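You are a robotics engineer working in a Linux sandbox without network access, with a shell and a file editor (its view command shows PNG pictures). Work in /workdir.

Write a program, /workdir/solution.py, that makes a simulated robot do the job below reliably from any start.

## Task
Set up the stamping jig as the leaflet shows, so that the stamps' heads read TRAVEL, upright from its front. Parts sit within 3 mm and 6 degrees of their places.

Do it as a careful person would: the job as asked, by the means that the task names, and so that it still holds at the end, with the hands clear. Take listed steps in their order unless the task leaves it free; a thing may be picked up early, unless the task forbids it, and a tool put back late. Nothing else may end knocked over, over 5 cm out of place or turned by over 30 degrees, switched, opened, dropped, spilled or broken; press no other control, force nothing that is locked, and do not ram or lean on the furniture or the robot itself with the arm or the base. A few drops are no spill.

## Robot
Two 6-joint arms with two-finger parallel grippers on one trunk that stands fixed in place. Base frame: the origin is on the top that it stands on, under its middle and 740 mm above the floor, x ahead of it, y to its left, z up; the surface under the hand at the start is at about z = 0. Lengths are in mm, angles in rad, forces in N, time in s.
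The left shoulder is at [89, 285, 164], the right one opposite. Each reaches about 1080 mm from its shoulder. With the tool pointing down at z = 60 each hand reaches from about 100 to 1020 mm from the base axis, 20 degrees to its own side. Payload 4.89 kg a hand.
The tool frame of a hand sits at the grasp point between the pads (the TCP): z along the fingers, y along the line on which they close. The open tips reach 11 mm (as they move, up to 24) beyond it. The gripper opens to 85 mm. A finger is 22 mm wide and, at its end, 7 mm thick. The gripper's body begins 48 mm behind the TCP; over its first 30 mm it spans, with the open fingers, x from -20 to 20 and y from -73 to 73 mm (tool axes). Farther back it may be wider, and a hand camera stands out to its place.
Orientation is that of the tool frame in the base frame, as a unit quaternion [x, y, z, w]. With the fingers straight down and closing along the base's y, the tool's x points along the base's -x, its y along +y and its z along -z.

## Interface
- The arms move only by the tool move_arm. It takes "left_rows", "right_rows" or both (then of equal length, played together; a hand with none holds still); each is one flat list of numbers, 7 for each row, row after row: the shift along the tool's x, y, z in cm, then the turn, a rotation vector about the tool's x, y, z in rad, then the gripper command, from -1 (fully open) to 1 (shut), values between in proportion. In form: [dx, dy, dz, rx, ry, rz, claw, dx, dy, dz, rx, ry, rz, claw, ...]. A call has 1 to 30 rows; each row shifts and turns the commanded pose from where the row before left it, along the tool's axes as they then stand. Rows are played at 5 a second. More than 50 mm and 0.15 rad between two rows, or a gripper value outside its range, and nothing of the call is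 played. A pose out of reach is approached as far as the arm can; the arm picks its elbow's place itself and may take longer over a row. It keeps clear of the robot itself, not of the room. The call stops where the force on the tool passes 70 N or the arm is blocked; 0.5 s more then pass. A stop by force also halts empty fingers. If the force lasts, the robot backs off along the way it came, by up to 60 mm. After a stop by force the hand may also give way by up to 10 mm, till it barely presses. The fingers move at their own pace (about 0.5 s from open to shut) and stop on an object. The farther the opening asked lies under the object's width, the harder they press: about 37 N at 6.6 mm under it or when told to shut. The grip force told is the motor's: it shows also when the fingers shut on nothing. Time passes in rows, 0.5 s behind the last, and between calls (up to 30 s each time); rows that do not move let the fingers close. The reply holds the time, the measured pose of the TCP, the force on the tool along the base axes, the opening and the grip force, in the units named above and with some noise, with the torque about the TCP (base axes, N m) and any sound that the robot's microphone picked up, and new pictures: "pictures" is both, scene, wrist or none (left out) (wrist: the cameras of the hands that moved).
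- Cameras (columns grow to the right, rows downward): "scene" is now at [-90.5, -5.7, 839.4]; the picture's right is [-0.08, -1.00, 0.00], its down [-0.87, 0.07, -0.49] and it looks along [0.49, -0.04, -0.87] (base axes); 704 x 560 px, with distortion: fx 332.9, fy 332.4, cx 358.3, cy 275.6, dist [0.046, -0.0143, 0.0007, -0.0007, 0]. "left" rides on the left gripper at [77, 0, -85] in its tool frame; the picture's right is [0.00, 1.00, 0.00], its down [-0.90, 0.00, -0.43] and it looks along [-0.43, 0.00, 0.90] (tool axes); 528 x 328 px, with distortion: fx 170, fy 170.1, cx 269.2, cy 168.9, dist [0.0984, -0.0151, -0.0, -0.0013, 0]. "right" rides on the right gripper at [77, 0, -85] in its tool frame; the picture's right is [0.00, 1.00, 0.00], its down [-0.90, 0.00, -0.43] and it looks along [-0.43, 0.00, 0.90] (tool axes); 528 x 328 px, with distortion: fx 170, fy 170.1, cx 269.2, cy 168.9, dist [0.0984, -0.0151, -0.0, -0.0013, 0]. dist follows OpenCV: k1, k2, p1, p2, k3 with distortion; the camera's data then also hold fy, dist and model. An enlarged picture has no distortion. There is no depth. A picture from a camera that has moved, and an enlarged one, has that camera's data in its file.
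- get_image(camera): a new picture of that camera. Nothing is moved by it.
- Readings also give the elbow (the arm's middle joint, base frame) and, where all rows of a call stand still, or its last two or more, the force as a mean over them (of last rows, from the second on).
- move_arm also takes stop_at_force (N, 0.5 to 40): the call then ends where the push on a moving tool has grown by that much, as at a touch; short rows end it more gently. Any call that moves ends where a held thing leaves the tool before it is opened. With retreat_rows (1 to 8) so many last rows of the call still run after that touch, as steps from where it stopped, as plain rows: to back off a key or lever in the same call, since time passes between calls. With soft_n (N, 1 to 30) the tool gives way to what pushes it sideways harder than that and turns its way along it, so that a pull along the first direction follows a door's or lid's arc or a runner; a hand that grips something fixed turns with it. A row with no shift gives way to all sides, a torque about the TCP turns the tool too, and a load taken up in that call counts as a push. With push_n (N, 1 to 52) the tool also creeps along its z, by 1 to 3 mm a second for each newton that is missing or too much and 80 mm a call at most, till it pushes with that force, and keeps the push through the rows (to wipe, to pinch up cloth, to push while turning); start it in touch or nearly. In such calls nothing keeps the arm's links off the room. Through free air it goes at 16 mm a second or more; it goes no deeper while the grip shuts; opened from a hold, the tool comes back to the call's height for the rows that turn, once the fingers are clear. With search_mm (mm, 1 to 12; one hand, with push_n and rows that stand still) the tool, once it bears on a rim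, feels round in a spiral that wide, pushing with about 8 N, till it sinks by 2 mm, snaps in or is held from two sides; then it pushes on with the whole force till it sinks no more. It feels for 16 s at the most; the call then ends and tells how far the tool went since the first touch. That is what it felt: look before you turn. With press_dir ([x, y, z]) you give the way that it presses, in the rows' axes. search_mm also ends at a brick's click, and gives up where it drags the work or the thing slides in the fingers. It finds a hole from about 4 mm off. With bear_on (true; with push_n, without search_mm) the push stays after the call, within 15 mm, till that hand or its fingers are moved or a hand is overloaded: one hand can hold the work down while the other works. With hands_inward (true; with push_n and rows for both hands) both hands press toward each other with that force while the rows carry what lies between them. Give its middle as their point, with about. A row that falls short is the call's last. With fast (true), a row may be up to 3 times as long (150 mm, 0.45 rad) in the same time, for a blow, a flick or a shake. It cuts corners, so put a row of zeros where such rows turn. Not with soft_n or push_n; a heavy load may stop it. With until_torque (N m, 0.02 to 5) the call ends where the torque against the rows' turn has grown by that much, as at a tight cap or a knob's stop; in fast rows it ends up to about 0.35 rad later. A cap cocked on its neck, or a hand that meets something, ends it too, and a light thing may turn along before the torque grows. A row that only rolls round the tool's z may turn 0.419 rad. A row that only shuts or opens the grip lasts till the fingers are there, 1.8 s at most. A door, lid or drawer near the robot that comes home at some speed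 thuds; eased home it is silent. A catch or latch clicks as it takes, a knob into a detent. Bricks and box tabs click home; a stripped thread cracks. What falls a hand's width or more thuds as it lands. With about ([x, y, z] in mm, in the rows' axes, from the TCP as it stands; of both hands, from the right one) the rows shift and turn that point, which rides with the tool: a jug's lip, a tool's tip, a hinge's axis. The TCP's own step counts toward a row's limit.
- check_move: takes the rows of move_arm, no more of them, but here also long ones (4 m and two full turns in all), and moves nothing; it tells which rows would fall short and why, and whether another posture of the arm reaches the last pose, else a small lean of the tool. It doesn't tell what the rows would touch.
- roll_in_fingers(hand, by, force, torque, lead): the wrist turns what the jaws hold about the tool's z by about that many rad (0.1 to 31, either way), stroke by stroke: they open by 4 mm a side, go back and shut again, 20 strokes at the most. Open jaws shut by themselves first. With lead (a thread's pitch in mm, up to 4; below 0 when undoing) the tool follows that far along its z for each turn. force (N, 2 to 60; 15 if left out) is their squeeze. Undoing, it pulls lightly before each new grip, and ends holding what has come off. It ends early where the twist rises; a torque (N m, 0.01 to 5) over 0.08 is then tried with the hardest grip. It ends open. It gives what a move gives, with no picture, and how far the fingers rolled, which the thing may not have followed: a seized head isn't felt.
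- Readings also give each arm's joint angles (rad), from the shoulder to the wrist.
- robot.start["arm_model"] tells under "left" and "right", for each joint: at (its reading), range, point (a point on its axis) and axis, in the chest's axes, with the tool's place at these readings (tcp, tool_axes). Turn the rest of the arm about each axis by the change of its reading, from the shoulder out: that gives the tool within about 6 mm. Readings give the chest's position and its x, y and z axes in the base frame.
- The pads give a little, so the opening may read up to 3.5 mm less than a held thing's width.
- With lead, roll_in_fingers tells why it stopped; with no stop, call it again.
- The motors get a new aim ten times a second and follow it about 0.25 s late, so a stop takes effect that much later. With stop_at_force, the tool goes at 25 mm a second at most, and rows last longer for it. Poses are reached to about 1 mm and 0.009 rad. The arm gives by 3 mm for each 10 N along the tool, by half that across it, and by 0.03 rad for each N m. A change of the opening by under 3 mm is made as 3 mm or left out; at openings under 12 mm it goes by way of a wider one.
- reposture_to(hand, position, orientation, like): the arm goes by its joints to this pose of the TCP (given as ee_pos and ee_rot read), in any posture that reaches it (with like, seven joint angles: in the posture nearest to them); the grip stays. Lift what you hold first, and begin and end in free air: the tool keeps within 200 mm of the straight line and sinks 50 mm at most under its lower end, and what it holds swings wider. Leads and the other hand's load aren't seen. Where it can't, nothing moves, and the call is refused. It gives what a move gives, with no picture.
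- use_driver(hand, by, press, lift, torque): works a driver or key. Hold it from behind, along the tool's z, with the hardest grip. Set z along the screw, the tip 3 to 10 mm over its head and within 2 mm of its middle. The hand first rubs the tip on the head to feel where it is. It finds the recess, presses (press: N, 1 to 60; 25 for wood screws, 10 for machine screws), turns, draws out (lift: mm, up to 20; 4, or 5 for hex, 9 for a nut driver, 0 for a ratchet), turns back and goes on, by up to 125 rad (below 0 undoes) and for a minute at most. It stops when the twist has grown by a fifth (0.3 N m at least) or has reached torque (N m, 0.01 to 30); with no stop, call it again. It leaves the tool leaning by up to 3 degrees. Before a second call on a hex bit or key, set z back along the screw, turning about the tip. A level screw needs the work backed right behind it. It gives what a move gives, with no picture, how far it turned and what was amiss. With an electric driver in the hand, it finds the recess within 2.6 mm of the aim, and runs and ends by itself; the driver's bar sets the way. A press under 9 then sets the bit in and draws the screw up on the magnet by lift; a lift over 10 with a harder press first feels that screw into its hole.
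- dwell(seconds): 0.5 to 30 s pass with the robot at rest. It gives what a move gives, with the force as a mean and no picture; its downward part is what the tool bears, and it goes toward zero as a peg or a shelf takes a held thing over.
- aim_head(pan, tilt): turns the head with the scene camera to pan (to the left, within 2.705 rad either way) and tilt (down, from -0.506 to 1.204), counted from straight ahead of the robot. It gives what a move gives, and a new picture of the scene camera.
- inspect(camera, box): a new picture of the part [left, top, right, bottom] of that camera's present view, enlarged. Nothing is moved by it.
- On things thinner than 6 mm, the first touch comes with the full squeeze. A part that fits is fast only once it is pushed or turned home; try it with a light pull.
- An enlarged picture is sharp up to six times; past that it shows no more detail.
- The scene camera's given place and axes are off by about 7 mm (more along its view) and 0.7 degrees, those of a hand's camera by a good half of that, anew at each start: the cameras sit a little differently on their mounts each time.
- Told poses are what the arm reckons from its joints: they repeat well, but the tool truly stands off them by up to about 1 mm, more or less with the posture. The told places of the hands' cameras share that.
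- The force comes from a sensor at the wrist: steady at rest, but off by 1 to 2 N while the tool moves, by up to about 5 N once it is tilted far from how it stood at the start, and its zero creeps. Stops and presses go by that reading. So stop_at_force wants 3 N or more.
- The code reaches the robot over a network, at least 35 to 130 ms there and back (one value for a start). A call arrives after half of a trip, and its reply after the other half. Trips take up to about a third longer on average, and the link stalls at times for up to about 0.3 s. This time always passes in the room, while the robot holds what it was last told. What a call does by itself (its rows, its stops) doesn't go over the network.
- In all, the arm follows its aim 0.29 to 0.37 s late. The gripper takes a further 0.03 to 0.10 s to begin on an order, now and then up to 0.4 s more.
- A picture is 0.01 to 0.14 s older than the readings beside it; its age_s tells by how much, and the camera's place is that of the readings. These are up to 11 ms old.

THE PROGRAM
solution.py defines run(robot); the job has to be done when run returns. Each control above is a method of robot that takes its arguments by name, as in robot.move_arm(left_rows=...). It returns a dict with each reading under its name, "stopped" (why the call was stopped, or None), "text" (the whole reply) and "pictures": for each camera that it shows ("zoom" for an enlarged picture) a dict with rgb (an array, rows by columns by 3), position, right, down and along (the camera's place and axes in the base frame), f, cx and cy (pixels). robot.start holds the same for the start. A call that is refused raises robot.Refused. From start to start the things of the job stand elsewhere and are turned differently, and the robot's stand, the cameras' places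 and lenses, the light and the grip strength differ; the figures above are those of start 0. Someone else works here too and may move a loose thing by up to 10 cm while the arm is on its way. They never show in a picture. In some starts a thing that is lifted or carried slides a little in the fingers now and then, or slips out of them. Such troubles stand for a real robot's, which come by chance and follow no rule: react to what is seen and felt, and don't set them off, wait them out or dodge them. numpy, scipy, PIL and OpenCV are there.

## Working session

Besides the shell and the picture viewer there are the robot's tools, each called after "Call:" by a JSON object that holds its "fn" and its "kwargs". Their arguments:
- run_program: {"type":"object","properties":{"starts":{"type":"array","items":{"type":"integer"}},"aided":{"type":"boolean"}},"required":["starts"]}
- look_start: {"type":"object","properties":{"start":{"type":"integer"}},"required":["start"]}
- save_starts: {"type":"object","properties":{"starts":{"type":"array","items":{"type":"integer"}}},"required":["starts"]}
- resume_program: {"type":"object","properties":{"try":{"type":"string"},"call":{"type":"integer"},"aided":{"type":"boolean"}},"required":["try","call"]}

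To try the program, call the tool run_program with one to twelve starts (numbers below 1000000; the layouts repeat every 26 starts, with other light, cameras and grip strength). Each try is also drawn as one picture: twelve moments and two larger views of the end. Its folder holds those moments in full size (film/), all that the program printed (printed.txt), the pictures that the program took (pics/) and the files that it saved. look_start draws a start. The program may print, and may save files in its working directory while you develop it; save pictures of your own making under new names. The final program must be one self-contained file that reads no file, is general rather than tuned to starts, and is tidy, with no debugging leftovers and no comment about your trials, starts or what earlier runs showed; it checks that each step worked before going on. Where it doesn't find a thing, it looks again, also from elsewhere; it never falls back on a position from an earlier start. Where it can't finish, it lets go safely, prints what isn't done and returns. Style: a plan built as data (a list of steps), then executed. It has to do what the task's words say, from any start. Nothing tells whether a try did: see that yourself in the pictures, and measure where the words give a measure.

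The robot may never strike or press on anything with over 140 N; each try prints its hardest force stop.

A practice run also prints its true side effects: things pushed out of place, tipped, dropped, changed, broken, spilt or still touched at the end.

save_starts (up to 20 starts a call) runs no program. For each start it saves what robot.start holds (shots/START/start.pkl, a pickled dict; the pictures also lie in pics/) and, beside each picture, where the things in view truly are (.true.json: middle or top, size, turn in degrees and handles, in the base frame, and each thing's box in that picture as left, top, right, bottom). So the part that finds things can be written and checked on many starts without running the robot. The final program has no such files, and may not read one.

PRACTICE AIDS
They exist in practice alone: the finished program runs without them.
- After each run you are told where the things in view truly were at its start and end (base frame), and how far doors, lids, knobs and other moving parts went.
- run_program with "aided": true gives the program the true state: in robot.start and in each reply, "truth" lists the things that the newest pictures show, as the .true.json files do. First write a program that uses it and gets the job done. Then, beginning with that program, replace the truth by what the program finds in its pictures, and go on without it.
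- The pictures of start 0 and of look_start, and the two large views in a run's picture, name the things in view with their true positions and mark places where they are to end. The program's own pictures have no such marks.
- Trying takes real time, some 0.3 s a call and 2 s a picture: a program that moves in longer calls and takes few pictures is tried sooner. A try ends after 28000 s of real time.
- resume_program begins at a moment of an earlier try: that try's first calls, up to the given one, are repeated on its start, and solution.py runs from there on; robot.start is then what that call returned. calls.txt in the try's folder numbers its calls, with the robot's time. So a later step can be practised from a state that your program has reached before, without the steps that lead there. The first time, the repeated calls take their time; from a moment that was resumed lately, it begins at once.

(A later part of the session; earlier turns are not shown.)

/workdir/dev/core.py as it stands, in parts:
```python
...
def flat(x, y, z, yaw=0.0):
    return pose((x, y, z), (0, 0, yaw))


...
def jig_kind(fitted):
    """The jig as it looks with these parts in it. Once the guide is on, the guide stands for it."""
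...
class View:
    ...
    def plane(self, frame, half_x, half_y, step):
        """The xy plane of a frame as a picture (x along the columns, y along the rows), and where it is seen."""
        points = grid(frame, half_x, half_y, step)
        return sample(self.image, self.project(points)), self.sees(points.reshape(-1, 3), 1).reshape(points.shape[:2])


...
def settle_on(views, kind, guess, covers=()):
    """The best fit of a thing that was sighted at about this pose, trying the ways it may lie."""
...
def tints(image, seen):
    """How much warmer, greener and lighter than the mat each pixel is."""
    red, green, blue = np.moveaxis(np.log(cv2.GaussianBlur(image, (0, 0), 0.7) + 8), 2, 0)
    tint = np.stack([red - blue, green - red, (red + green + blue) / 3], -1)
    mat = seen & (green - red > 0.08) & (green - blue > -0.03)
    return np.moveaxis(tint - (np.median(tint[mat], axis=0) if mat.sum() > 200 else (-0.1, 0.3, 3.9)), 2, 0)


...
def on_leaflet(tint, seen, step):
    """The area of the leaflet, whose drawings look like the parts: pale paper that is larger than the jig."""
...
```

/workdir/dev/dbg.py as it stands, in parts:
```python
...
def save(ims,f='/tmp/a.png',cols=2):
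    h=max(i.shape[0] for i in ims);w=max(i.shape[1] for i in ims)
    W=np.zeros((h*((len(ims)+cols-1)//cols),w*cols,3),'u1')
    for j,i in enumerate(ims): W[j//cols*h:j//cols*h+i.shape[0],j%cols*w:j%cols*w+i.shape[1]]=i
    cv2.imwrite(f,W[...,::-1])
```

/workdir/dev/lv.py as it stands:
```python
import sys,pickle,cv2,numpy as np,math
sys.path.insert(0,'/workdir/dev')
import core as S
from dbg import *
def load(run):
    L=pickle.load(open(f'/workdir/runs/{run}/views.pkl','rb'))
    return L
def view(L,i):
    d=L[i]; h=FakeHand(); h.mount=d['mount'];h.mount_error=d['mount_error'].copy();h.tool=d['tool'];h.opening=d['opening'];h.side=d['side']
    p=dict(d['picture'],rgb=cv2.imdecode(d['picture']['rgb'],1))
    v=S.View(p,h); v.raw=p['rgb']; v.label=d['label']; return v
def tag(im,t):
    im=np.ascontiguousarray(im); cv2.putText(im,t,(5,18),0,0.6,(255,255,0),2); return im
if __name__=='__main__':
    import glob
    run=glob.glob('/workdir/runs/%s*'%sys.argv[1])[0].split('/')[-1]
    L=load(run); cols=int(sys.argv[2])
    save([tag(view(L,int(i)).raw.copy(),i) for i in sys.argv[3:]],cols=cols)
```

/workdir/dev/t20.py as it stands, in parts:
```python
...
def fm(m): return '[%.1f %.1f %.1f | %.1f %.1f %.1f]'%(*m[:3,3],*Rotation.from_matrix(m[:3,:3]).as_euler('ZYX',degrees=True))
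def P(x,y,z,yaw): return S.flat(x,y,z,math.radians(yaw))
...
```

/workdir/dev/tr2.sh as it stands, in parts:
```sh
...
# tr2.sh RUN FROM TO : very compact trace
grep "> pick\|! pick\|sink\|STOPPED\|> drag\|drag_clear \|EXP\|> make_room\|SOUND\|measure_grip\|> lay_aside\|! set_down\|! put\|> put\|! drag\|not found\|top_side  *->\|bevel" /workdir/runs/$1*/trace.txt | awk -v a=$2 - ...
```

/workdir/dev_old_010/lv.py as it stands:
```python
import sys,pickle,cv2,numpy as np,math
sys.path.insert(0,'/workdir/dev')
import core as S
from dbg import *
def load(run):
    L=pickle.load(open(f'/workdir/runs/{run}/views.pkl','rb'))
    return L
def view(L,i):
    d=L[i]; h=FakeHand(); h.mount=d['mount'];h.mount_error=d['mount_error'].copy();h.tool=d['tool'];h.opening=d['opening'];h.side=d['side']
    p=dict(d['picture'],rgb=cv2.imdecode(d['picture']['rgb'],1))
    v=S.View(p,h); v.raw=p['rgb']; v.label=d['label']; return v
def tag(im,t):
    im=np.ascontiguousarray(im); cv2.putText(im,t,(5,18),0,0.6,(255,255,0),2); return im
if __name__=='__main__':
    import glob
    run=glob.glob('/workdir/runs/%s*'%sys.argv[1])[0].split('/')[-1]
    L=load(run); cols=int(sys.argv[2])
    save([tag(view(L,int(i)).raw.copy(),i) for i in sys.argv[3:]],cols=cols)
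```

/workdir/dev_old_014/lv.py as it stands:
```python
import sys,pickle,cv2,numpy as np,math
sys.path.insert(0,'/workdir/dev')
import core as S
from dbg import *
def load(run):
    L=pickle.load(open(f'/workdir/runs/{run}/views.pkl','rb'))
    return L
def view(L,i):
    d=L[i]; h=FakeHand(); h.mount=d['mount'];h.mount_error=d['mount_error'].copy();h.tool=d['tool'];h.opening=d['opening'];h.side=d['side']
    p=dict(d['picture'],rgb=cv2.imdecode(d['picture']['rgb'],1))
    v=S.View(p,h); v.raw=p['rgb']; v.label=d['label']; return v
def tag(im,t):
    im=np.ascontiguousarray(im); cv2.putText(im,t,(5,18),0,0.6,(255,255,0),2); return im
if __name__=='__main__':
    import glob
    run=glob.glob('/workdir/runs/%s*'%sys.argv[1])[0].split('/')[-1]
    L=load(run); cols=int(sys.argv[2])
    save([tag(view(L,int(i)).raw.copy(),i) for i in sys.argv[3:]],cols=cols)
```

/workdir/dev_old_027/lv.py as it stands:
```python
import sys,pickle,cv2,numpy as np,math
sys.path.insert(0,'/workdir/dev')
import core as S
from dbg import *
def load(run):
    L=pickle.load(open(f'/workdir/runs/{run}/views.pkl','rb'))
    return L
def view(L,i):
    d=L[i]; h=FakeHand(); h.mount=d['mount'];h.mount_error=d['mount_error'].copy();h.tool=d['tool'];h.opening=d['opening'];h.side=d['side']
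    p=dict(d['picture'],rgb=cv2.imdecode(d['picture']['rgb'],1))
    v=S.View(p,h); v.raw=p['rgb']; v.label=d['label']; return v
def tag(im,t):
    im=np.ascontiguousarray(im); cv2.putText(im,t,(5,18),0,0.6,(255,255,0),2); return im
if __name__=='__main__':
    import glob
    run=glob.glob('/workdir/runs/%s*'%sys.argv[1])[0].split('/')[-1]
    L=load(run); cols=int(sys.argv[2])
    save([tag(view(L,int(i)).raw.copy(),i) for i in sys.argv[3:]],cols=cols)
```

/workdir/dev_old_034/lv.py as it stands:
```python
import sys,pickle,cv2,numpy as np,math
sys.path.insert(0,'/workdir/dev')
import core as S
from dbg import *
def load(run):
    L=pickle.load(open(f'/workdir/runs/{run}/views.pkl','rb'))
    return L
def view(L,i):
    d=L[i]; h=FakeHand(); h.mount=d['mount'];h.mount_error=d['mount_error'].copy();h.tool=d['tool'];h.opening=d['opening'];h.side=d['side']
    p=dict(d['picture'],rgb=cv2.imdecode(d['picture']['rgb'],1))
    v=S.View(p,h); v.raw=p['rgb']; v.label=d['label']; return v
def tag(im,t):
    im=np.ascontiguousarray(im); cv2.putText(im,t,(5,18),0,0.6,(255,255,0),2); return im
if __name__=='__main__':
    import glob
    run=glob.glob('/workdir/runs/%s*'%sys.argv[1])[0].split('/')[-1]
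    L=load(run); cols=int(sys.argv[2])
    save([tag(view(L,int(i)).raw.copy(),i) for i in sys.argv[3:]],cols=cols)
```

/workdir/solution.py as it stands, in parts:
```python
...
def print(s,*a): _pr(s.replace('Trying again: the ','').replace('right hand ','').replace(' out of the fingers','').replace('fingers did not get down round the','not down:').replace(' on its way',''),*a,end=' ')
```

Call:
{"fn": "run_program", "kwargs": {"starts": [2,4,8,11,14,20], "aided": true}}

```text
start 2: the program ran to its end; ended at 190 s after 164 calls; force stops 0; side effects: none; picture: runs/035_start2/film.png
truly, at the start (base frame, mm): stamping jig middle [260.0, 30.0, 31.0], turned -90.0 degrees; long brass tag middle [223.0, -211.0, 20.0], turned -98.0 degrees; stamp guide middle [297.0, -222.0, 20.0], turned -98.0 degrees; letter e stamp middle [230.0, 307.0, 39.0], turned -90.0 degrees; letter a stamp middle [230.0, 231.0, 39.0], turned 0.0 degrees; letter l stamp middle [290.0, 307.0, 39.0], turned -90.0 degrees; letter r stamp middle [290.0, 269.0, 39.0], turned -180.0 degrees; letter v stamp middle [290.0, 231.0, 39.0], turned -90.0 degrees; letter t stamp middle [290.0, 193.0, 39.0], turned -90.0 degrees; stamping jig leaflet middle [481.0, 80.0, 133.0], turned -89.0 degrees; copper wire spool middle [575.0, 625.0, 24.0], turned 90.0 degrees; brass wire spool middle [560.0, 710.0, 24.0], turned 90.0 degrees; jig parts board middle [261.0, -217.0, 10.0], turned -98.0 degrees; letter f stamp middle [230.0, 193.0, 39.0], turned -90.0 degrees; stamp rack middle [260.0, 250.0, 14.0], turned -90.0 degrees; letter k stamp middle [230.0, 269.0, 39.0], turned -90.0 degrees
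truly, at the end (base frame, mm): stamping jig middle [260.0, 30.0, 31.0], turned -90.0 degrees; long brass tag middle [224.0, -211.0, 20.0], turned -98.0 degrees; stamp guide middle [260.0, 30.0, 44.0], turned 90.0 degrees; letter e stamp middle [230.0, 307.0, 39.0], turned -90.0 degrees; letter a stamp middle [230.0, 231.0, 39.0], turned 0.0 degrees; letter l stamp middle [290.0, 307.0, 39.0], turned -90.0 degrees; letter r stamp middle [290.0, 269.0, 39.0], turned -180.0 degrees; letter v stamp middle [290.0, 231.0, 39.0], turned -90.0 degrees; letter t stamp middle [290.0, 193.0, 39.0], turned -90.0 degrees; jig parts board middle [262.0, -217.0, 10.0], turned -98.0 degrees; stamping block middle [550.0, -470.0, 15.0], turned -82.0 degrees
U False [([297.0, -222.0, 20.0], -98.0, 0)] U False [([142.0, 92.0, 10.0], 48.0, 0)] [([260.0, 30.0, 44.0], 90.0, 0)] The jig is set up and reads TRAVEL.

start 4: the program ran to its end; ended at 178 s after 162 calls; force stops 0; side effects: none; picture: runs/035_start4/film.png
truly, at the start (base frame, mm): stamping jig middle [260.0, 80.0, 31.0], turned -90.0 degrees; long brass tag middle [228.0, -164.0, 20.0], turned -82.0 degrees; stamp guide middle [349.0, -148.0, 17.0], turned 106.0 degrees; letter e stamp middle [230.0, 357.0, 39.0], turned -90.0 degrees; letter a stamp middle [230.0, 281.0, 39.0], turned 0.0 degrees; letter l stamp middle [290.0, 357.0, 39.0], turned -90.0 degrees; letter r stamp middle [290.0, 319.0, 39.0], turned -180.0 degrees; letter v stamp middle [290.0, 281.0, 39.0], turned -90.0 degrees; letter t stamp middle [290.0, 243.0, 39.0], turned -90.0 degrees; stamping jig leaflet middle [516.0, 119.0, 133.0], turned -94.0 degrees; letter k stamp middle [230.0, 319.0, 39.0], turned -90.0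 degrees; stamp rack middle [260.0, 300.0, 14.0], turned -90.0 degrees; duster middle [218.0, 599.0, 23.0], its own corners [[254.0, 623.0, 1.0], [197.0, 682.0, 1.0], [240.0, 688.0, 28.0], [169.0, 519.0, 1.0]], 18% lying open; copper wire spool middle [575.0, 675.0, 24.0], turned 90.0 degrees; letter f stamp middle [230.0, 243.0, 39.0], turned -90.0 degrees; brass wire spool middle [560.0, 760.0, 24.0], turned 90.0 degrees
truly, at the end (base frame, mm): stamping jig middle [260.0, 80.0, 31.0], turned -90.0 degrees; long brass tag middle [228.0, -164.0, 20.0], turned -82.0 degrees; stamp guide middle [260.0, 80.0, 44.0], turned -90.0 degrees; letter e stamp middle [230.0, 357.0, 39.0], turned -90.0 degrees; letter a stamp middle [230.0, 281.0, 39.0], turned 0.0 degrees; letter l stamp middle [290.0, 357.0, 39.0], turned -90.0 degrees; letter r stamp middle [290.0, 319.0, 39.0], turned -180.0 degrees; letter v stamp middle [290.0, 281.0, 39.0], turned -90.0 degrees; letter t stamp middle [290.0, 243.0, 39.0], turned -90.0 degrees; jig parts board middle [266.0, -158.0, 10.0], turned -82.0 degrees; stamping block middle [550.0, -420.0, 15.0], turned -82.0 degrees; rawhide mallet middle [457.0, -602.0, 19.0], turned -78.0 degrees
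U False [([349.0, -148.0, 17.0], 106.0, 15)] U False [([137.0, 94.0, 10.0], -135.0, 0)] [([260.0, 80.0, 44.0], -90.0, 0)] The jig is set up and reads TRAVEL.

start 8: the program ran to its end; ended at 112 s after 154 calls; force stops 0; side effects: none; picture: runs/035_start8/film.png
truly, at the start (base frame, mm): stamping jig middle [300.0, -5.0, 31.0], turned 47.0 degrees; long brass tag middle [275.0, -270.0, 20.0], turned -89.0 degrees; stamp guide middle [372.0, -245.0, 20.0], turned 105.0 degrees; letter e stamp middle [280.0, 257.0, 39.0], turned -90.0 degrees; letter a stamp middle [280.0, 181.0, 39.0], turned 0.0 degrees; letter l stamp middle [340.0, 257.0, 39.0], turned -90.0 degrees; letter r stamp middle [340.0, 219.0, 39.0], turned -180.0 degrees; letter v stamp middle [340.0, 181.0, 39.0], turned -90.0 degrees; letter t stamp middle [340.0, 143.0, 39.0], turned -90.0 degrees; stamping jig leaflet middle [554.0, -39.0, 133.0], turned -90.0 degrees; letter k stamp middle [280.0, 219.0, 39.0], turned -90.0 degrees; stamp rack middle [310.0, 200.0, 14.0], turned -90.0 degrees; letter f stamp middle [280.0, 143.0, 39.0], turned -90.0 degrees; duster middle [268.0, 499.0, 23.0], its own corners [[304.0, 523.0, 1.0], [247.0, 582.0, 1.0], [290.0, 588.0, 28.0], [219.0, 419.0, 1.0]], 18% lying open; copper wire spool middle [625.0, 575.0, 24.0], turned 90.0 degrees; jig parts board middle [313.0, -269.0, 10.0], turned -89.0 degrees
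truly, at the end (base frame, mm): stamping jig middle [300.0, -5.0, 31.0], turned 47.0 degrees; long brass tag middle [275.0, -270.0, 20.0], turned -89.0 degrees; stamp guide middle [372.0, -245.0, 20.0], turned 105.0 degrees; letter e stamp middle [280.0, 257.0, 39.0], turned -90.0 degrees; letter a stamp middle [280.0, 181.0, 39.0], turned 0.0 degrees; letter l stamp middle [340.0, 257.0, 39.0], turned -90.0 degrees; letter r stamp middle [340.0, 219.0, 39.0], turned -180.0 degrees; letter v stamp middle [340.0, 181.0, 39.0], turned -90.0 degrees; letter t stamp middle [340.0, 143.0, 39.0], turned -90.0 degrees; jig parts board middle [313.0, -269.0, 10.0], turned -89.0 degrees; stamping jig leaflet middle [575.0, -31.0, 133.0], turned -88.0 degrees
[([372.0, -245.0, 20.0], 105.0, 0)] Stopped: the jig was not found. Not done: find the jig and its front; put the stamp guide in place; check that the heads read TRAVEL; take the hands clear.

start 11: the program ran to its end; ended at 188 s after 161 calls; force stops 0; side effects: none; picture: runs/035_start11/film.png
truly, at the start (base frame, mm): stamping jig middle [264.0, 13.0, 31.0], turned -134.0 degrees; long brass tag middle [240.0, -224.0, 20.0], turned -90.0 degrees; stamp guide middle [298.0, -268.0, 20.0], turned 94.0 degrees; letter e stamp middle [230.0, 307.0, 39.0], turned -90.0 degrees; letter a stamp middle [230.0, 231.0, 39.0], turned 0.0 degrees; letter l stamp middle [290.0, 307.0, 39.0], turned -90.0 degrees; letter r stamp middle [290.0, 269.0, 39.0], turned -180.0 degrees; letter v stamp middle [290.0, 231.0, 39.0], turned -90.0 degrees; letter t stamp middle [290.0, 193.0, 39.0], turned -90.0 degrees; stamping jig leaflet middle [486.0, -4.0, 133.0], turned -89.0 degrees; copper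 wire spool middle [575.0, 625.0, 24.0], turned 90.0 degrees; brass wire spool middle [560.0, 710.0, 24.0], turned 90.0 degrees; letter k stamp middle [230.0, 269.0, 39.0], turned -90.0 degrees; stamp rack middle [260.0, 250.0, 14.0], turned -90.0 degrees; duster middle [218.0, 550.0, 23.0], its own corners [[254.0, 573.0, 1.0], [197.0, 632.0, 1.0], [240.0, 638.0, 28.0], [169.0, 469.0, 1.0]], 18% lying open; letter f stamp middle [230.0, 193.0, 39.0], turned -90.0 degrees
truly, at the end (base frame, mm): stamping jig middle [264.0, 13.0, 31.0], turned -134.0 degrees; long brass tag middle [240.0, -224.0, 20.0], turned -90.0 degrees; stamp guide middle [264.0, 13.0, 44.0], turned -134.0 degrees; letter e stamp middle [230.0, 307.0, 39.0], turned -90.0 degrees; letter a stamp middle [230.0, 231.0, 39.0], turned 0.0 degrees; letter l stamp middle [290.0, 307.0, 39.0], turned -90.0 degrees; letter r stamp middle [290.0, 269.0, 39.0], turned -180.0 degrees; letter v stamp middle [290.0, 231.0, 39.0], turned -90.0 degrees; letter t stamp middle [290.0, 193.0, 39.0], turned -90.0 degrees; jig parts board middle [278.0, -224.0, 10.0], turned -90.0 degrees; stamping jig leaflet middle [486.0, -4.0, 133.0], turned -89.0 degrees; stamping block middle [550.0, -470.0, 15.0], turned -82.0 degrees
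U False [([298.0, -268.0, 20.0], 94.0, 0)] fell short. U False [([139.0, 221.0, 10.0], -87.0, 0)] [([264.0, 13.0, 44.0], -134.0, 0)] The jig is set up and reads TRAVEL.

start 14: the program ran to its end; ended at 136 s after 113 calls; force stops 0; side effects: none; picture: runs/035_start14/film.png
truly, at the start (base frame, mm): stamping jig middle [310.0, 30.0, 31.0], turned -90.0 degrees; long brass tag middle [284.0, -218.0, 20.0], turned -93.0 degrees; stamp guide middle [384.0, -299.0, 20.0], turned -62.0 degrees; letter e stamp middle [280.0, 307.0, 39.0], turned -90.0 degrees; letter a stamp middle [280.0, 231.0, 39.0], turned 0.0 degrees; letter l stamp middle [340.0, 307.0, 39.0], turned -90.0 degrees; letter r stamp middle [340.0, 269.0, 39.0], turned -180.0 degrees; letter v stamp middle [340.0, 231.0, 39.0], turned -90.0 degrees; letter t stamp middle [340.0, 193.0, 39.0], turned -90.0 degrees; stamping jig leaflet middle [549.0, 96.0, 133.0], turned -99.0 degrees; letter k stamp middle [280.0, 269.0, 39.0], turned -90.0 degrees; stamp rack middle [310.0, 250.0, 14.0], turned -90.0 degrees; duster middle [268.0, 549.0, 23.0], its own corners [[304.0, 573.0, 1.0], [247.0, 632.0, 1.0], [290.0, 638.0, 28.0], [219.0, 469.0, 1.0]], 18% lying open; letter f stamp middle [280.0, 193.0, 39.0], turned -90.0 degrees; jig parts board middle [322.0, -220.0, 10.0], turned -93.0 degrees; copper wire spool middle [625.0, 625.0, 24.0], turned 90.0 degrees
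truly, at the end (base frame, mm): stamping jig middle [310.0, 30.0, 31.0], turned -90.0 degrees; long brass tag middle [284.0, -218.0, 20.0], turned -93.0 degrees; stamp guide middle [310.0, 30.0, 44.0], turned 90.0 degrees; letter e stamp middle [280.0, 307.0, 39.0], turned -90.0 degrees; letter a stamp middle [280.0, 231.0, 39.0], turned 0.0 degrees; letter l stamp middle [340.0, 307.0, 39.0], turned -90.0 degrees; letter r stamp middle [340.0, 269.0, 39.0], turned -180.0 degrees; letter v stamp middle [340.0, 231.0, 39.0], turned -90.0 degrees; letter t stamp middle [340.0, 193.0, 39.0], turned -90.0 degrees; jig parts board middle [322.0, -220.0, 10.0], turned -93.0 degrees; stamping block middle [600.0, -470.0, 15.0], turned -82.0 degrees
U False [([384.0, -299.0, 20.0], -62.0, 0)] met something. [([310.0, 30.0, 44.0], 90.0, 0)] The jig is set up and reads TRAVEL.

start 20: the program ran to its end; ended at 147 s after 117 calls; force stops 0; side effects: none; picture: runs/035_start20/film.png
truly, at the start (base frame, mm): stamping jig middle [291.0, 60.0, 31.0], turned 142.0 degrees; long brass tag middle [284.0, -199.0, 20.0], turned -84.0 degrees; stamp guide middle [358.0, -192.0, 20.0], turned -84.0 degrees; letter e stamp middle [280.0, 307.0, 39.0], turned -90.0 degrees; letter a stamp middle [280.0, 231.0, 39.0], turned 0.0 degrees; letter l stamp middle [340.0, 307.0, 39.0], turned -90.0 degrees; letter r stamp middle [340.0, 269.0, 39.0], turned -180.0 degrees; letter v stamp middle [340.0, 231.0, 39.0], turned -90.0 degrees; letter t stamp middle [340.0, 193.0, 39.0], turned -90.0 degrees; copper wire spool middle [625.0, 625.0, 24.0], turned 90.0 degrees; stamping jig leaflet middle [541.0, 85.0, 133.0], turned -83.0 degrees; brass wire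 spool middle [610.0, 710.0, 24.0], turned 90.0 degrees; jig parts board middle [322.0, -196.0, 10.0], turned -84.0 degrees; letter k stamp middle [280.0, 269.0, 39.0], turned -90.0 degrees; stamp rack middle [310.0, 250.0, 14.0], turned -90.0 degrees
truly, at the end (base frame, mm): stamping jig middle [291.0, 60.0, 31.0], turned 142.0 degrees; long brass tag middle [284.0, -199.0, 20.0], turned -84.0 degrees; stamp guide middle [291.0, 60.0, 44.0], turned 142.0 degrees; letter e stamp middle [280.0, 307.0, 39.0], turned -90.0 degrees; letter a stamp middle [280.0, 231.0, 39.0], turned 0.0 degrees; letter l stamp middle [340.0, 307.0, 39.0], turned -90.0 degrees; letter r stamp middle [340.0, 269.0, 39.0], turned -180.0 degrees; letter v stamp middle [340.0, 231.0, 39.0], turned -90.0 degrees; letter t stamp middle [340.0, 193.0, 39.0], turned -90.0 degrees; jig parts board middle [322.0, -196.0, 10.0], turned -84.0 degrees; stamping block middle [600.0, -470.0, 15.0], turned -82.0 degrees
U False [([358.0, -192.0, 20.0], -84.0, 0)] met something. [([291.0, 60.0, 44.0], 142.0, 0)] The jig is set up and reads TRAVEL.
```

```bash
cd /workdir && head -30 runs/035_start8/trace.txt | cut -c1-170; for s in 2 14 20 11; do echo == $s; sed -n '/> roll_over/,/> find /p' runs/035_start$s/trace.txt | grep -v "refine\|choose_grasp\|look_again" | cut -c1-260 | sed 's/the force on the tool changed by as much as was asked; the commanded pose//; s/stopped in row//' | head -22; done
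```

```text
   3.3 set_opening (56.00) -> None 56.1
   6.3 set_opening (56.00) -> None 56.3
  15.8 > study_jig ()
  15.8   > locate ((jig), None)
  18.9     sight (v0, jig, 290) -> ([302.9 -3.6 0.0 | 48.0 0.0 0.0], [480.5 -1.5 0.0 | 90.0 0.0 0.0], [239.1 -72.1 0.0 | 45.0 0.0 0.0]) 
  18.9     settle_on ((v1, v2), jig) -> Fit[302.9 -3.6 0.0 | 48.0 0.0 0.0] s=0.00 n=0 
  18.9     settle_on ((v3, v4), jig) -> Fit[482.9 -4.8 -0.7 | 92.9 -4.6 -0.3] s=0.31 n=365 
  18.9     settle_on ((v5, v6), jig) -> Fit[239.1 -72.1 0.0 | 45.0 0.0 0.0] s=0.00 n=0 
  23.8     sight (v7, jig, 290) -> ([303.7 -14.1 0.0 | 48.0 0.0 0.0], [474.6 -216.8 0.0 | 99.0 0.0 0.0], [239.1 -83.0 0.0 | 45.0 0.0 0.0]) 
  23.8     settle_on ((v8, v9), jig) -> Fit[303.7 -14.1 0.0 | 48.0 0.0 0.0] s=0.00 n=0 
  23.8     settle_on ((v10, v11), jig) -> Fit[474.6 -216.8 0.0 | 99.0 0.0 0.0] s=0.00 n=0 
  23.8     settle_on ((v12, v13), jig) -> Fit[240.3 -78.9 -10.8 | 46.0 -1.4 -0.8] s=0.27 n=532 
  29.8     sight (v14, jig, 290) -> ([298.5 4.5 0.0 | 45.0 0.0 0.0], [459.5 35.8 0.0 | 87.0 0.0 0.0]) 
  29.8     settle_on ((v15, v16), jig) -> Fit[298.5 4.5 0.0 | 45.0 0.0 0.0] s=0.00 n=0 
  29.8     settle_on ((v17, v18), jig) -> Fit[456.7 25.3 -1.0 | 89.4 0.9 -1.0] s=0.26 n=326 
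  36.4     sight (v19, jig, 290) -> ([483.0 -167.0 0.0 | 90.0 0.0 0.0], [511.5 -123.5 0.0 | 0.0 0.0 0.0]) 
  36.4     settle_on ((v20, v21), jig) -> Fit[495.6 -158.8 -2.5 | 89.9 -0.6 -4.4] s=0.64 n=405 
  36.4     settle_on ((v22, v23), jig) -> Fit[513.3 -119.9 0.9 | -0.1 1.3 -0.4] s=0.17 n=328 
  42.7     settle_on ((v24, v25), jig) -> Fit[497.1 -136.2 8.5 | 89.6 0.8 -8.4] s=0.71 n=309 
  42.7     sight (v26, jig, 190) -> ([384.1 -91.7 0.0 | 33.0 0.0 0.0]) 
  42.7     settle_on ((v27, v28), jig) -> Fit[386.5 -84.1 -0.0 | 27.4 -2.1 0.5] s=0.05 n=355 
  42.7   locate  -> jig68.0[497.1 -136.2 8.5 | 89.6 0.8 -8.4](v24, v25) 
  48.4   settle_on ((v29, v30), jig) -> Fit[500.3 -123.3 0.2 | 90.1 -3.9 -2.6] s=0.33 n=350 
  48.4   sight (v31, jig, 190) -> ([478.4 -34.6 0.0 | 87.0 0.0 0.0]) 
  48.4   settle_on ((v32, v33), jig) -> Fit[482.9 -44.2 -2.7 | 89.4 -2.3 -0.8] s=0.21 n=389 
  53.6   settle_on ((v34, v35), jig) -> Fit[495.6 -129.6 -2.9 | 92.9 -3.2 0.9] s=0.34 n=379 
  53.6   sight (v36, jig, 190) -> () 
  58.7   settle_on ((v37, v38), jig) -> Fit[503.1 -135.6 2.2 | 90.6 2.7 -1.8] s=0.30 n=362 
  58.7   sight (v39, jig, 190) -> () 
  63.7   settle_on ((v40, v41), jig) -> Fit[492.3 -135.7 5.1 | 92.4 0.1 -0.1] s=0.33 n=386 
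== 2
  56.5   > roll_over (stamp guide, stamp guide28.0[296.0 -221.8 10.3 | 81.7 -0.1 -0.8](v16, v17))
  66.4     > pick (stamp guide, stamp guide28.0[296.0 -221.8 10.3 | 81.7 -0.1 -0.8](v16, v17), )
  72.6       set_opening (39.27) -> None 39.2
  85.7       line_up () -> None [-0.1 -0.1  0.6 -2.   2.1 -2.6]
  87.8       sink (26.50, 4.00, 6) -> False [295.3 -221.7 38.2 | 81.8 -0.3 -5.9] F=[ 0.3 -0.1 -0.3]
  89.3       set_opening (0) -> None 28.0
  90.4     > set_down (<generator object Job.roll_over.<locals>.<genexpr> at 0x7fe8e1319ff0>)
 100.1       measure_grip () -> None [0.6 0.2 -26.6 | -0.2 -0.4 -0.1]
 105.0       line_up () -> None [ 0.5 -0.5  0.4 -2.2 -5.3  1.6]
 107.0         STOPPED  7 (right hand):  now lies on the row's line, as far along as the tool got [113.6, 118.5, 31.5] [-1.7, 1.6, 0.2] 28.0
 107.0       sink (40, 1.50, 4) -> True [112.7 118.3 31.2 | -134.6 -0.1 65.7] F=[-1.7  1.6  0.2]
 107.0       > let_go (6)
 108.3         set_opening (34.00) -> None 32.8
 112.4         set_opening (56.00) -> None 56.8
 112.4   > find (stamp guide)
== 14
  55.8   > roll_over (stamp guide, stamp guide28.0[383.5 -299.4 10.0 | 117.7 0.3 -0.3](v16, v17))
  65.4     > pick (stamp guide, stamp guide28.0[383.5 -299.4 10.0 | 117.7 0.3 -0.3](v16, v17), )
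  71.2       set_opening (39.12) -> None 39.3
  78.2       line_up () -> None [ 0.  -0.5  0.3 -2.7 -1.   2.3]
  80.4       sink (26.69, 4.00, 6) -> False [383.9 -298.8 37.8 | -62.4 0.1 -0.1] F=[0.2 0.7 0.7]
  81.7       set_opening (0) -> None 28.1
  82.9     > set_down (<generator object Job.roll_over.<locals>.<genexpr> at 0x7fa265a85b10>)
  94.1       STOPPED  13 (right hand): the arm was blocked (forearm on something outside); the commanded pose is now the measured one [128.2, 135.2, 59.2] [-2.0, 1.3, -2.7] 28.1
  94.1     ! set_down the right hand met something on its way
  94.1   ! roll_over the right hand met something on its way
  94.1   > back_off ()
  97.3   > put (stamp guide)
 102.9     measure_grip () -> None [0.8 -0.7 -27.2 | -179.8 0.5 -0.1]
 102.9     > measure_jig ()
 102.9     measure_jig  -> True 
 111.4     line_up () -> None [-0.2 -0.1  0.3 -0.7  3.8 -0.5]
 113.7     sink (7.75, 1.00, 11) -> False [308.7 28.6 85.7 | 89.9 0.5 -0.4] F=[ 0.   0.8 -2.1]
 116.9     sink (21.45, 2.00, 9) -> False [308.9 28.7 64.7 | 89.9 0.6 -0.1] F=[-2.7  0.8 -0.5]
 118.8       STOPPED  7 (right hand):  now lies on the row's line, as far along as the tool got [310.0, 29.5, 61.5] [-0.2, 0.9, -2.2] 28.1
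 118.8     sink (11.45, 1.00, 6) -> True [308.8 28.8 61.7 | 89.9 0.4 -0.3] F=[-0.2  0.9 -2.2]
 118.8     > let_go ()
 120.2       set_opening (38.10) -> None 37.7
== 20
  58.8   > roll_over (stamp guide, stamp guide28.0[357.1 -191.3 10.1 | 95.5 -0.1 -0.3](v16, v17))
  69.3     > pick (stamp guide, stamp guide28.0[357.1 -191.3 10.1 | 95.5 -0.1 -0.3](v16, v17), )
  75.6       set_opening (39.09) -> None 39.3
  85.1       line_up () -> None [ 0.5 -0.2  0.7  3.3 -5.3 -2.7]
  87.2       sink (26.35, 4.00, 6) -> False [356.7 -191.4 36.8 | -84.3 -0.2 0.0] F=[ 0.1 -0.1  0.7]
  88.6       set_opening (0) -> None 27.9
  89.7     > set_down (<generator object Job.roll_over.<locals>.<genexpr> at 0x7f693ba75be0>)
 101.3       STOPPED  15 (right hand): the arm was blocked (forearm on something outside); the commanded pose is now the measured one [131.6, 135.7, 58.6] [1.5, 1.5, -1.5] 27.9
 101.3     ! set_down the right hand met something on its way
 101.3   ! roll_over the right hand met something on its way
 101.3   > back_off ()
 104.8   > put (stamp guide)
 109.5     measure_grip () -> None [0.0 1.3 -26.6 | 179.9 0.0 0.3]
 109.5     > measure_jig ()
 109.5     measure_jig  -> True 
 120.4     line_up () -> None [-0.2 -0.3  0.4 -4.   0.3  0. ]
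 122.7     sink (7.58, 1.00, 11) -> False [291.3 62.1 85.2 | 142.0 -0.1 0.1] F=[-0.2  0.4 -2. ]
 125.7     sink (21.58, 2.00, 9) -> False [291.3 61.9 62.8 | 142.0 -0.1 0.1] F=[-0.1 -0.2 -2.1]
 127.7       STOPPED  7 (right hand):  now lies on the row's line, as far along as the tool got [290.8, 60.0, 60.8] [0.0, 0.1, -1.8] 27.9
 127.7     sink (10.18, 1.00, 6) -> True [291.2 61.9 61.2 | 142.0 -0.2 0.2] F=[ 0.   0.1 -1.8]
 127.7     > let_go ()
 129.0       set_opening (37.90) -> None 37.5
== 11
  57.4   > roll_over (stamp guide, stamp guide28.0[299.2 -268.7 9.7 | 94.0 0.2 -0.8](v16, v17))
  67.3     > pick (stamp guide, stamp guide28.0[299.2 -268.7 9.7 | 94.0 0.2 -0.8](v16, v17), )
  73.6       set_opening (39.29) -> None 39.2
  84.6       line_up () -> None [-0.5 -0.2  0.1 -1.9  3.1 -2.1]
  86.7       sink (26.65, 4.00, 6) -> False [298.7 -268.0 39.4 | -85.9 0.1 0.2] F=[0.4 0.2 0.4]
  88.0       set_opening (0) -> None 28.0
  89.2     > set_down (<generator object Job.roll_over.<locals>.<genexpr> at 0x7f9858119d80>)
 100.3       measure_grip () -> None [1.1 -0.7 -32.1 | -179.8 0.2 -0.1]
 105.1       line_up () -> None [-0.4  0.2  0.3 -0.5  4.3 -2.8]
 107.3         STOPPED  8 (right hand):  now lies on the row's line, as far along as the tool got [101.1, 220.5, 32.0] [-2.9, 1.2, -2.6] 28.0
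 107.3       sink (40, 1.50, 4) -> True [100.9 219.1 31.2 | 90.0 -0.1 -66.1] F=[-2.9  1.2 -2.6]
 107.3       > let_go (6)
 108.6         set_opening (34.00) -> None 32.5
 110.1         SOUND right hand out of reach, approached as far as the arm can: row 4 (row 4: the arm would meet the robot's body; short by 8.0 mm and 0.0 rad)
 110.1       ! let_go the right hand fell short
 110.1     ! set_down the right hand fell short
 110.1   ! roll_over the right hand fell short
 110.1   > back_off ()
 115.0     set_opening (56.00) -> None 55.6
 115.0   > find (stamp guide)
```

```bash
cd /workdir && grep -h "EXP truth \[('stamp guide'" runs/*/trace.txt | sed 's/.*guide.,//' | tr '\n' ' '; echo; for d in runs/*; do if ! grep -q "_WHICH\|practice only" $d/solution.py 2>/dev/null; then c=$(grep -o "the [a-zA-Z ]* slipped" $d/printed.txt | sed 's/the //; s/ slipped//' | tr '\n' ','); [ -n "$c" ] && echo "$(basename $d): $c"; fi; done; python3 dev/lv.py 035_start8 3 0 1 19 24 25 26
```

```text
 [352.0, 63.0, 10.0], 145.0, 0)]  [261.0, 125.0, 10.0], 89.0, 0)]  [352.0, 65.0, 10.0], 145.0, 0)]  [270.0, 10.0, 10.0], -103.0, 0)]  [259.0, 123.0, 10.0], 88.0, 0)]  [181.0, -14.0, 10.0], -83.0, 180)]  [280.0, -36.0, 26.0], 93.0, 0)]  [131.0, -207.0, 10.0], 0.0, 0)]  [170.0, 42.0, 14.0], 89.0, 90)]  [283.0, 33.0, 26.0], 90.0, 0)]  [131.0, -204.0, 10.0], 2.0, 0)] 
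014_start19: brass tag,
026_start18: brass tag,grep: runs/003_start3/printed.txt: No such file or directory
```

View /tmp/a.png

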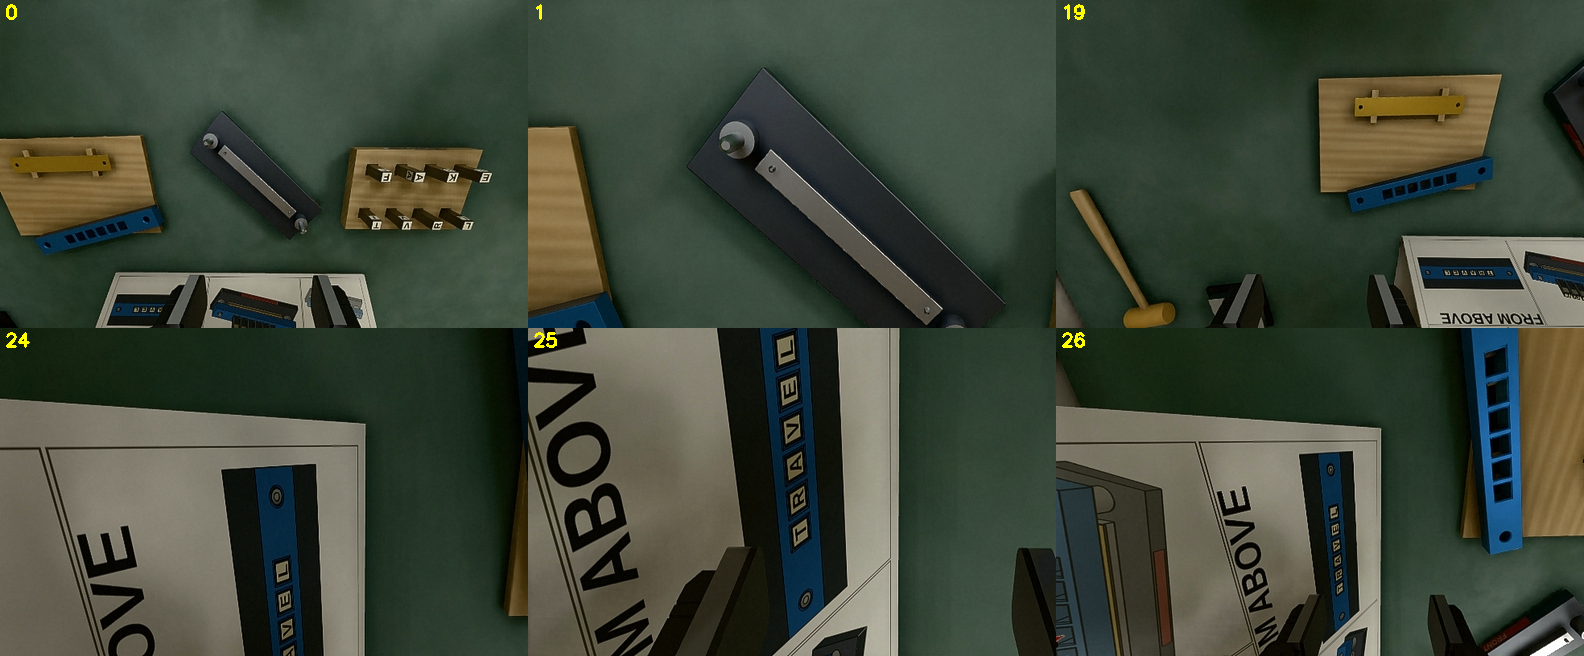

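```bash
cd /workdir/dev && cat > t45.py <<'E'
from t20 import *
from dataclasses import replace
L=load('035_start8')
k=replace(S.jig_kind([]),slack=S.ANY_WAY)
m=S.merit_of; S.merit_of=lambda f:f.score
for ids,g in (((1,2),P(302.9,-3.6,0,48)),((8,9),P(303.7,-14.1,0,48)),((15,16),P(298.5,4.5,0,45))):
    f=S.settle_on([view(L,i) for i in ids],k,g); print(fm(f.pose),f.score,f.count)
ims=[]
for i,c in ((0,(290,0)),(7,(290,-240)),(14,(290,240)),(19,(360,-380))):
    v=view(L,i); im,seen=v.plane(S.flat(*c,16),288,288,1.5); t=S.tints(im,seen); a=S.on_leaflet(t,seen,1.5)
    o=np.clip(im*1.5,0,255)*seen[...,None]; o[a]=o[a]*0.5+(100,0,0); ims.append(o.astype('u1'))
    pap=seen&(t[2]>0.4)&(im[...,0]>im[...,2])&(t[0]<0.6); print(i,[np.percentile(x[pap],[10,50,90]).round(2) for x in t])
save(ims,cols=4)
E
python3 t45.py; grep -h "settle_on ((v1, v2), jig)" ../runs/02[4-9]*/trace.txt ../runs/03*/trace.txt ../runs/01[0-4]*/trace.txt | awk '{print $9,$(NF-1)}' | sort -n | uniq | tr '\n' ';'
```

```text
[306.8 -6.0 -13.7 | 47.2 -0.3 0.9] 0.9743119266055046 545
[307.5 -6.3 -13.2 | 47.0 -0.3 -0.5] 0.9796296296296296 540
[306.2 -5.2 -13.2 | 47.5 -0.5 0.0] 0.9564356435643564 505
0 [array([0.15, 0.18, 0.24]), array([-0.29, -0.27, -0.26]), array([0.54, 0.79, 0.91])]
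7 [array([0.13, 0.17, 0.23]), array([-0.33, -0.29, -0.28]), array([0.5 , 0.75, 1.05])]
14 [array([0.12, 0.14, 0.55]), array([-0.4 , -0.27, -0.26]), array([0.5 , 0.87, 0.98])]
19 [array([0.13, 0.14, 0.16]), array([-0.31, -0.31, -0.29]), array([0.72, 1.01, 1.06])]
-13.6 s=0.97;-9.8 s=0.98;-9.7 s=0.97;-9.4 s=0.98;-7.6 s=0.98;-7.5 s=0.98;-7.5 s=0.99;-6.2 s=0.96;-4.9 s=0.94;-4.7 s=0.95;-4.5 s=0.94;-3.8 s=0.26;-3.7 s=0.95;-3.7 s=0.96;-3.6 s=0.95;-3.5 s=0.99;-3.4 s=0.99;-3.2 s=0.98;-2.8 s=0.97;-2.8 s=0.98;-2.7 s=0.97;-2.4 s=0.97;-2.1 s=0.93;-1.9 s=0.35;-0.8 s=0.97;-0.5 s=0.96;-0.5 s=0.97;-0.4 s=0.97;0.0 s=0.00;0.4 s=0.96;0.8 s=0.96;1.8 s=0.97;1.9 s=0.93;1.9 s=0.94;1.9 s=0.98;2.1 s=0.96;3.0 s=0.98;3.1 s=0.99;3.3 s=0.92;3.5 s=0.97;3.6 s=0.92;3.8 s=0.95;4.0 s=0.98;4.8 s=0.98;5.9 s=0.99;6.0 s=0.94;
```

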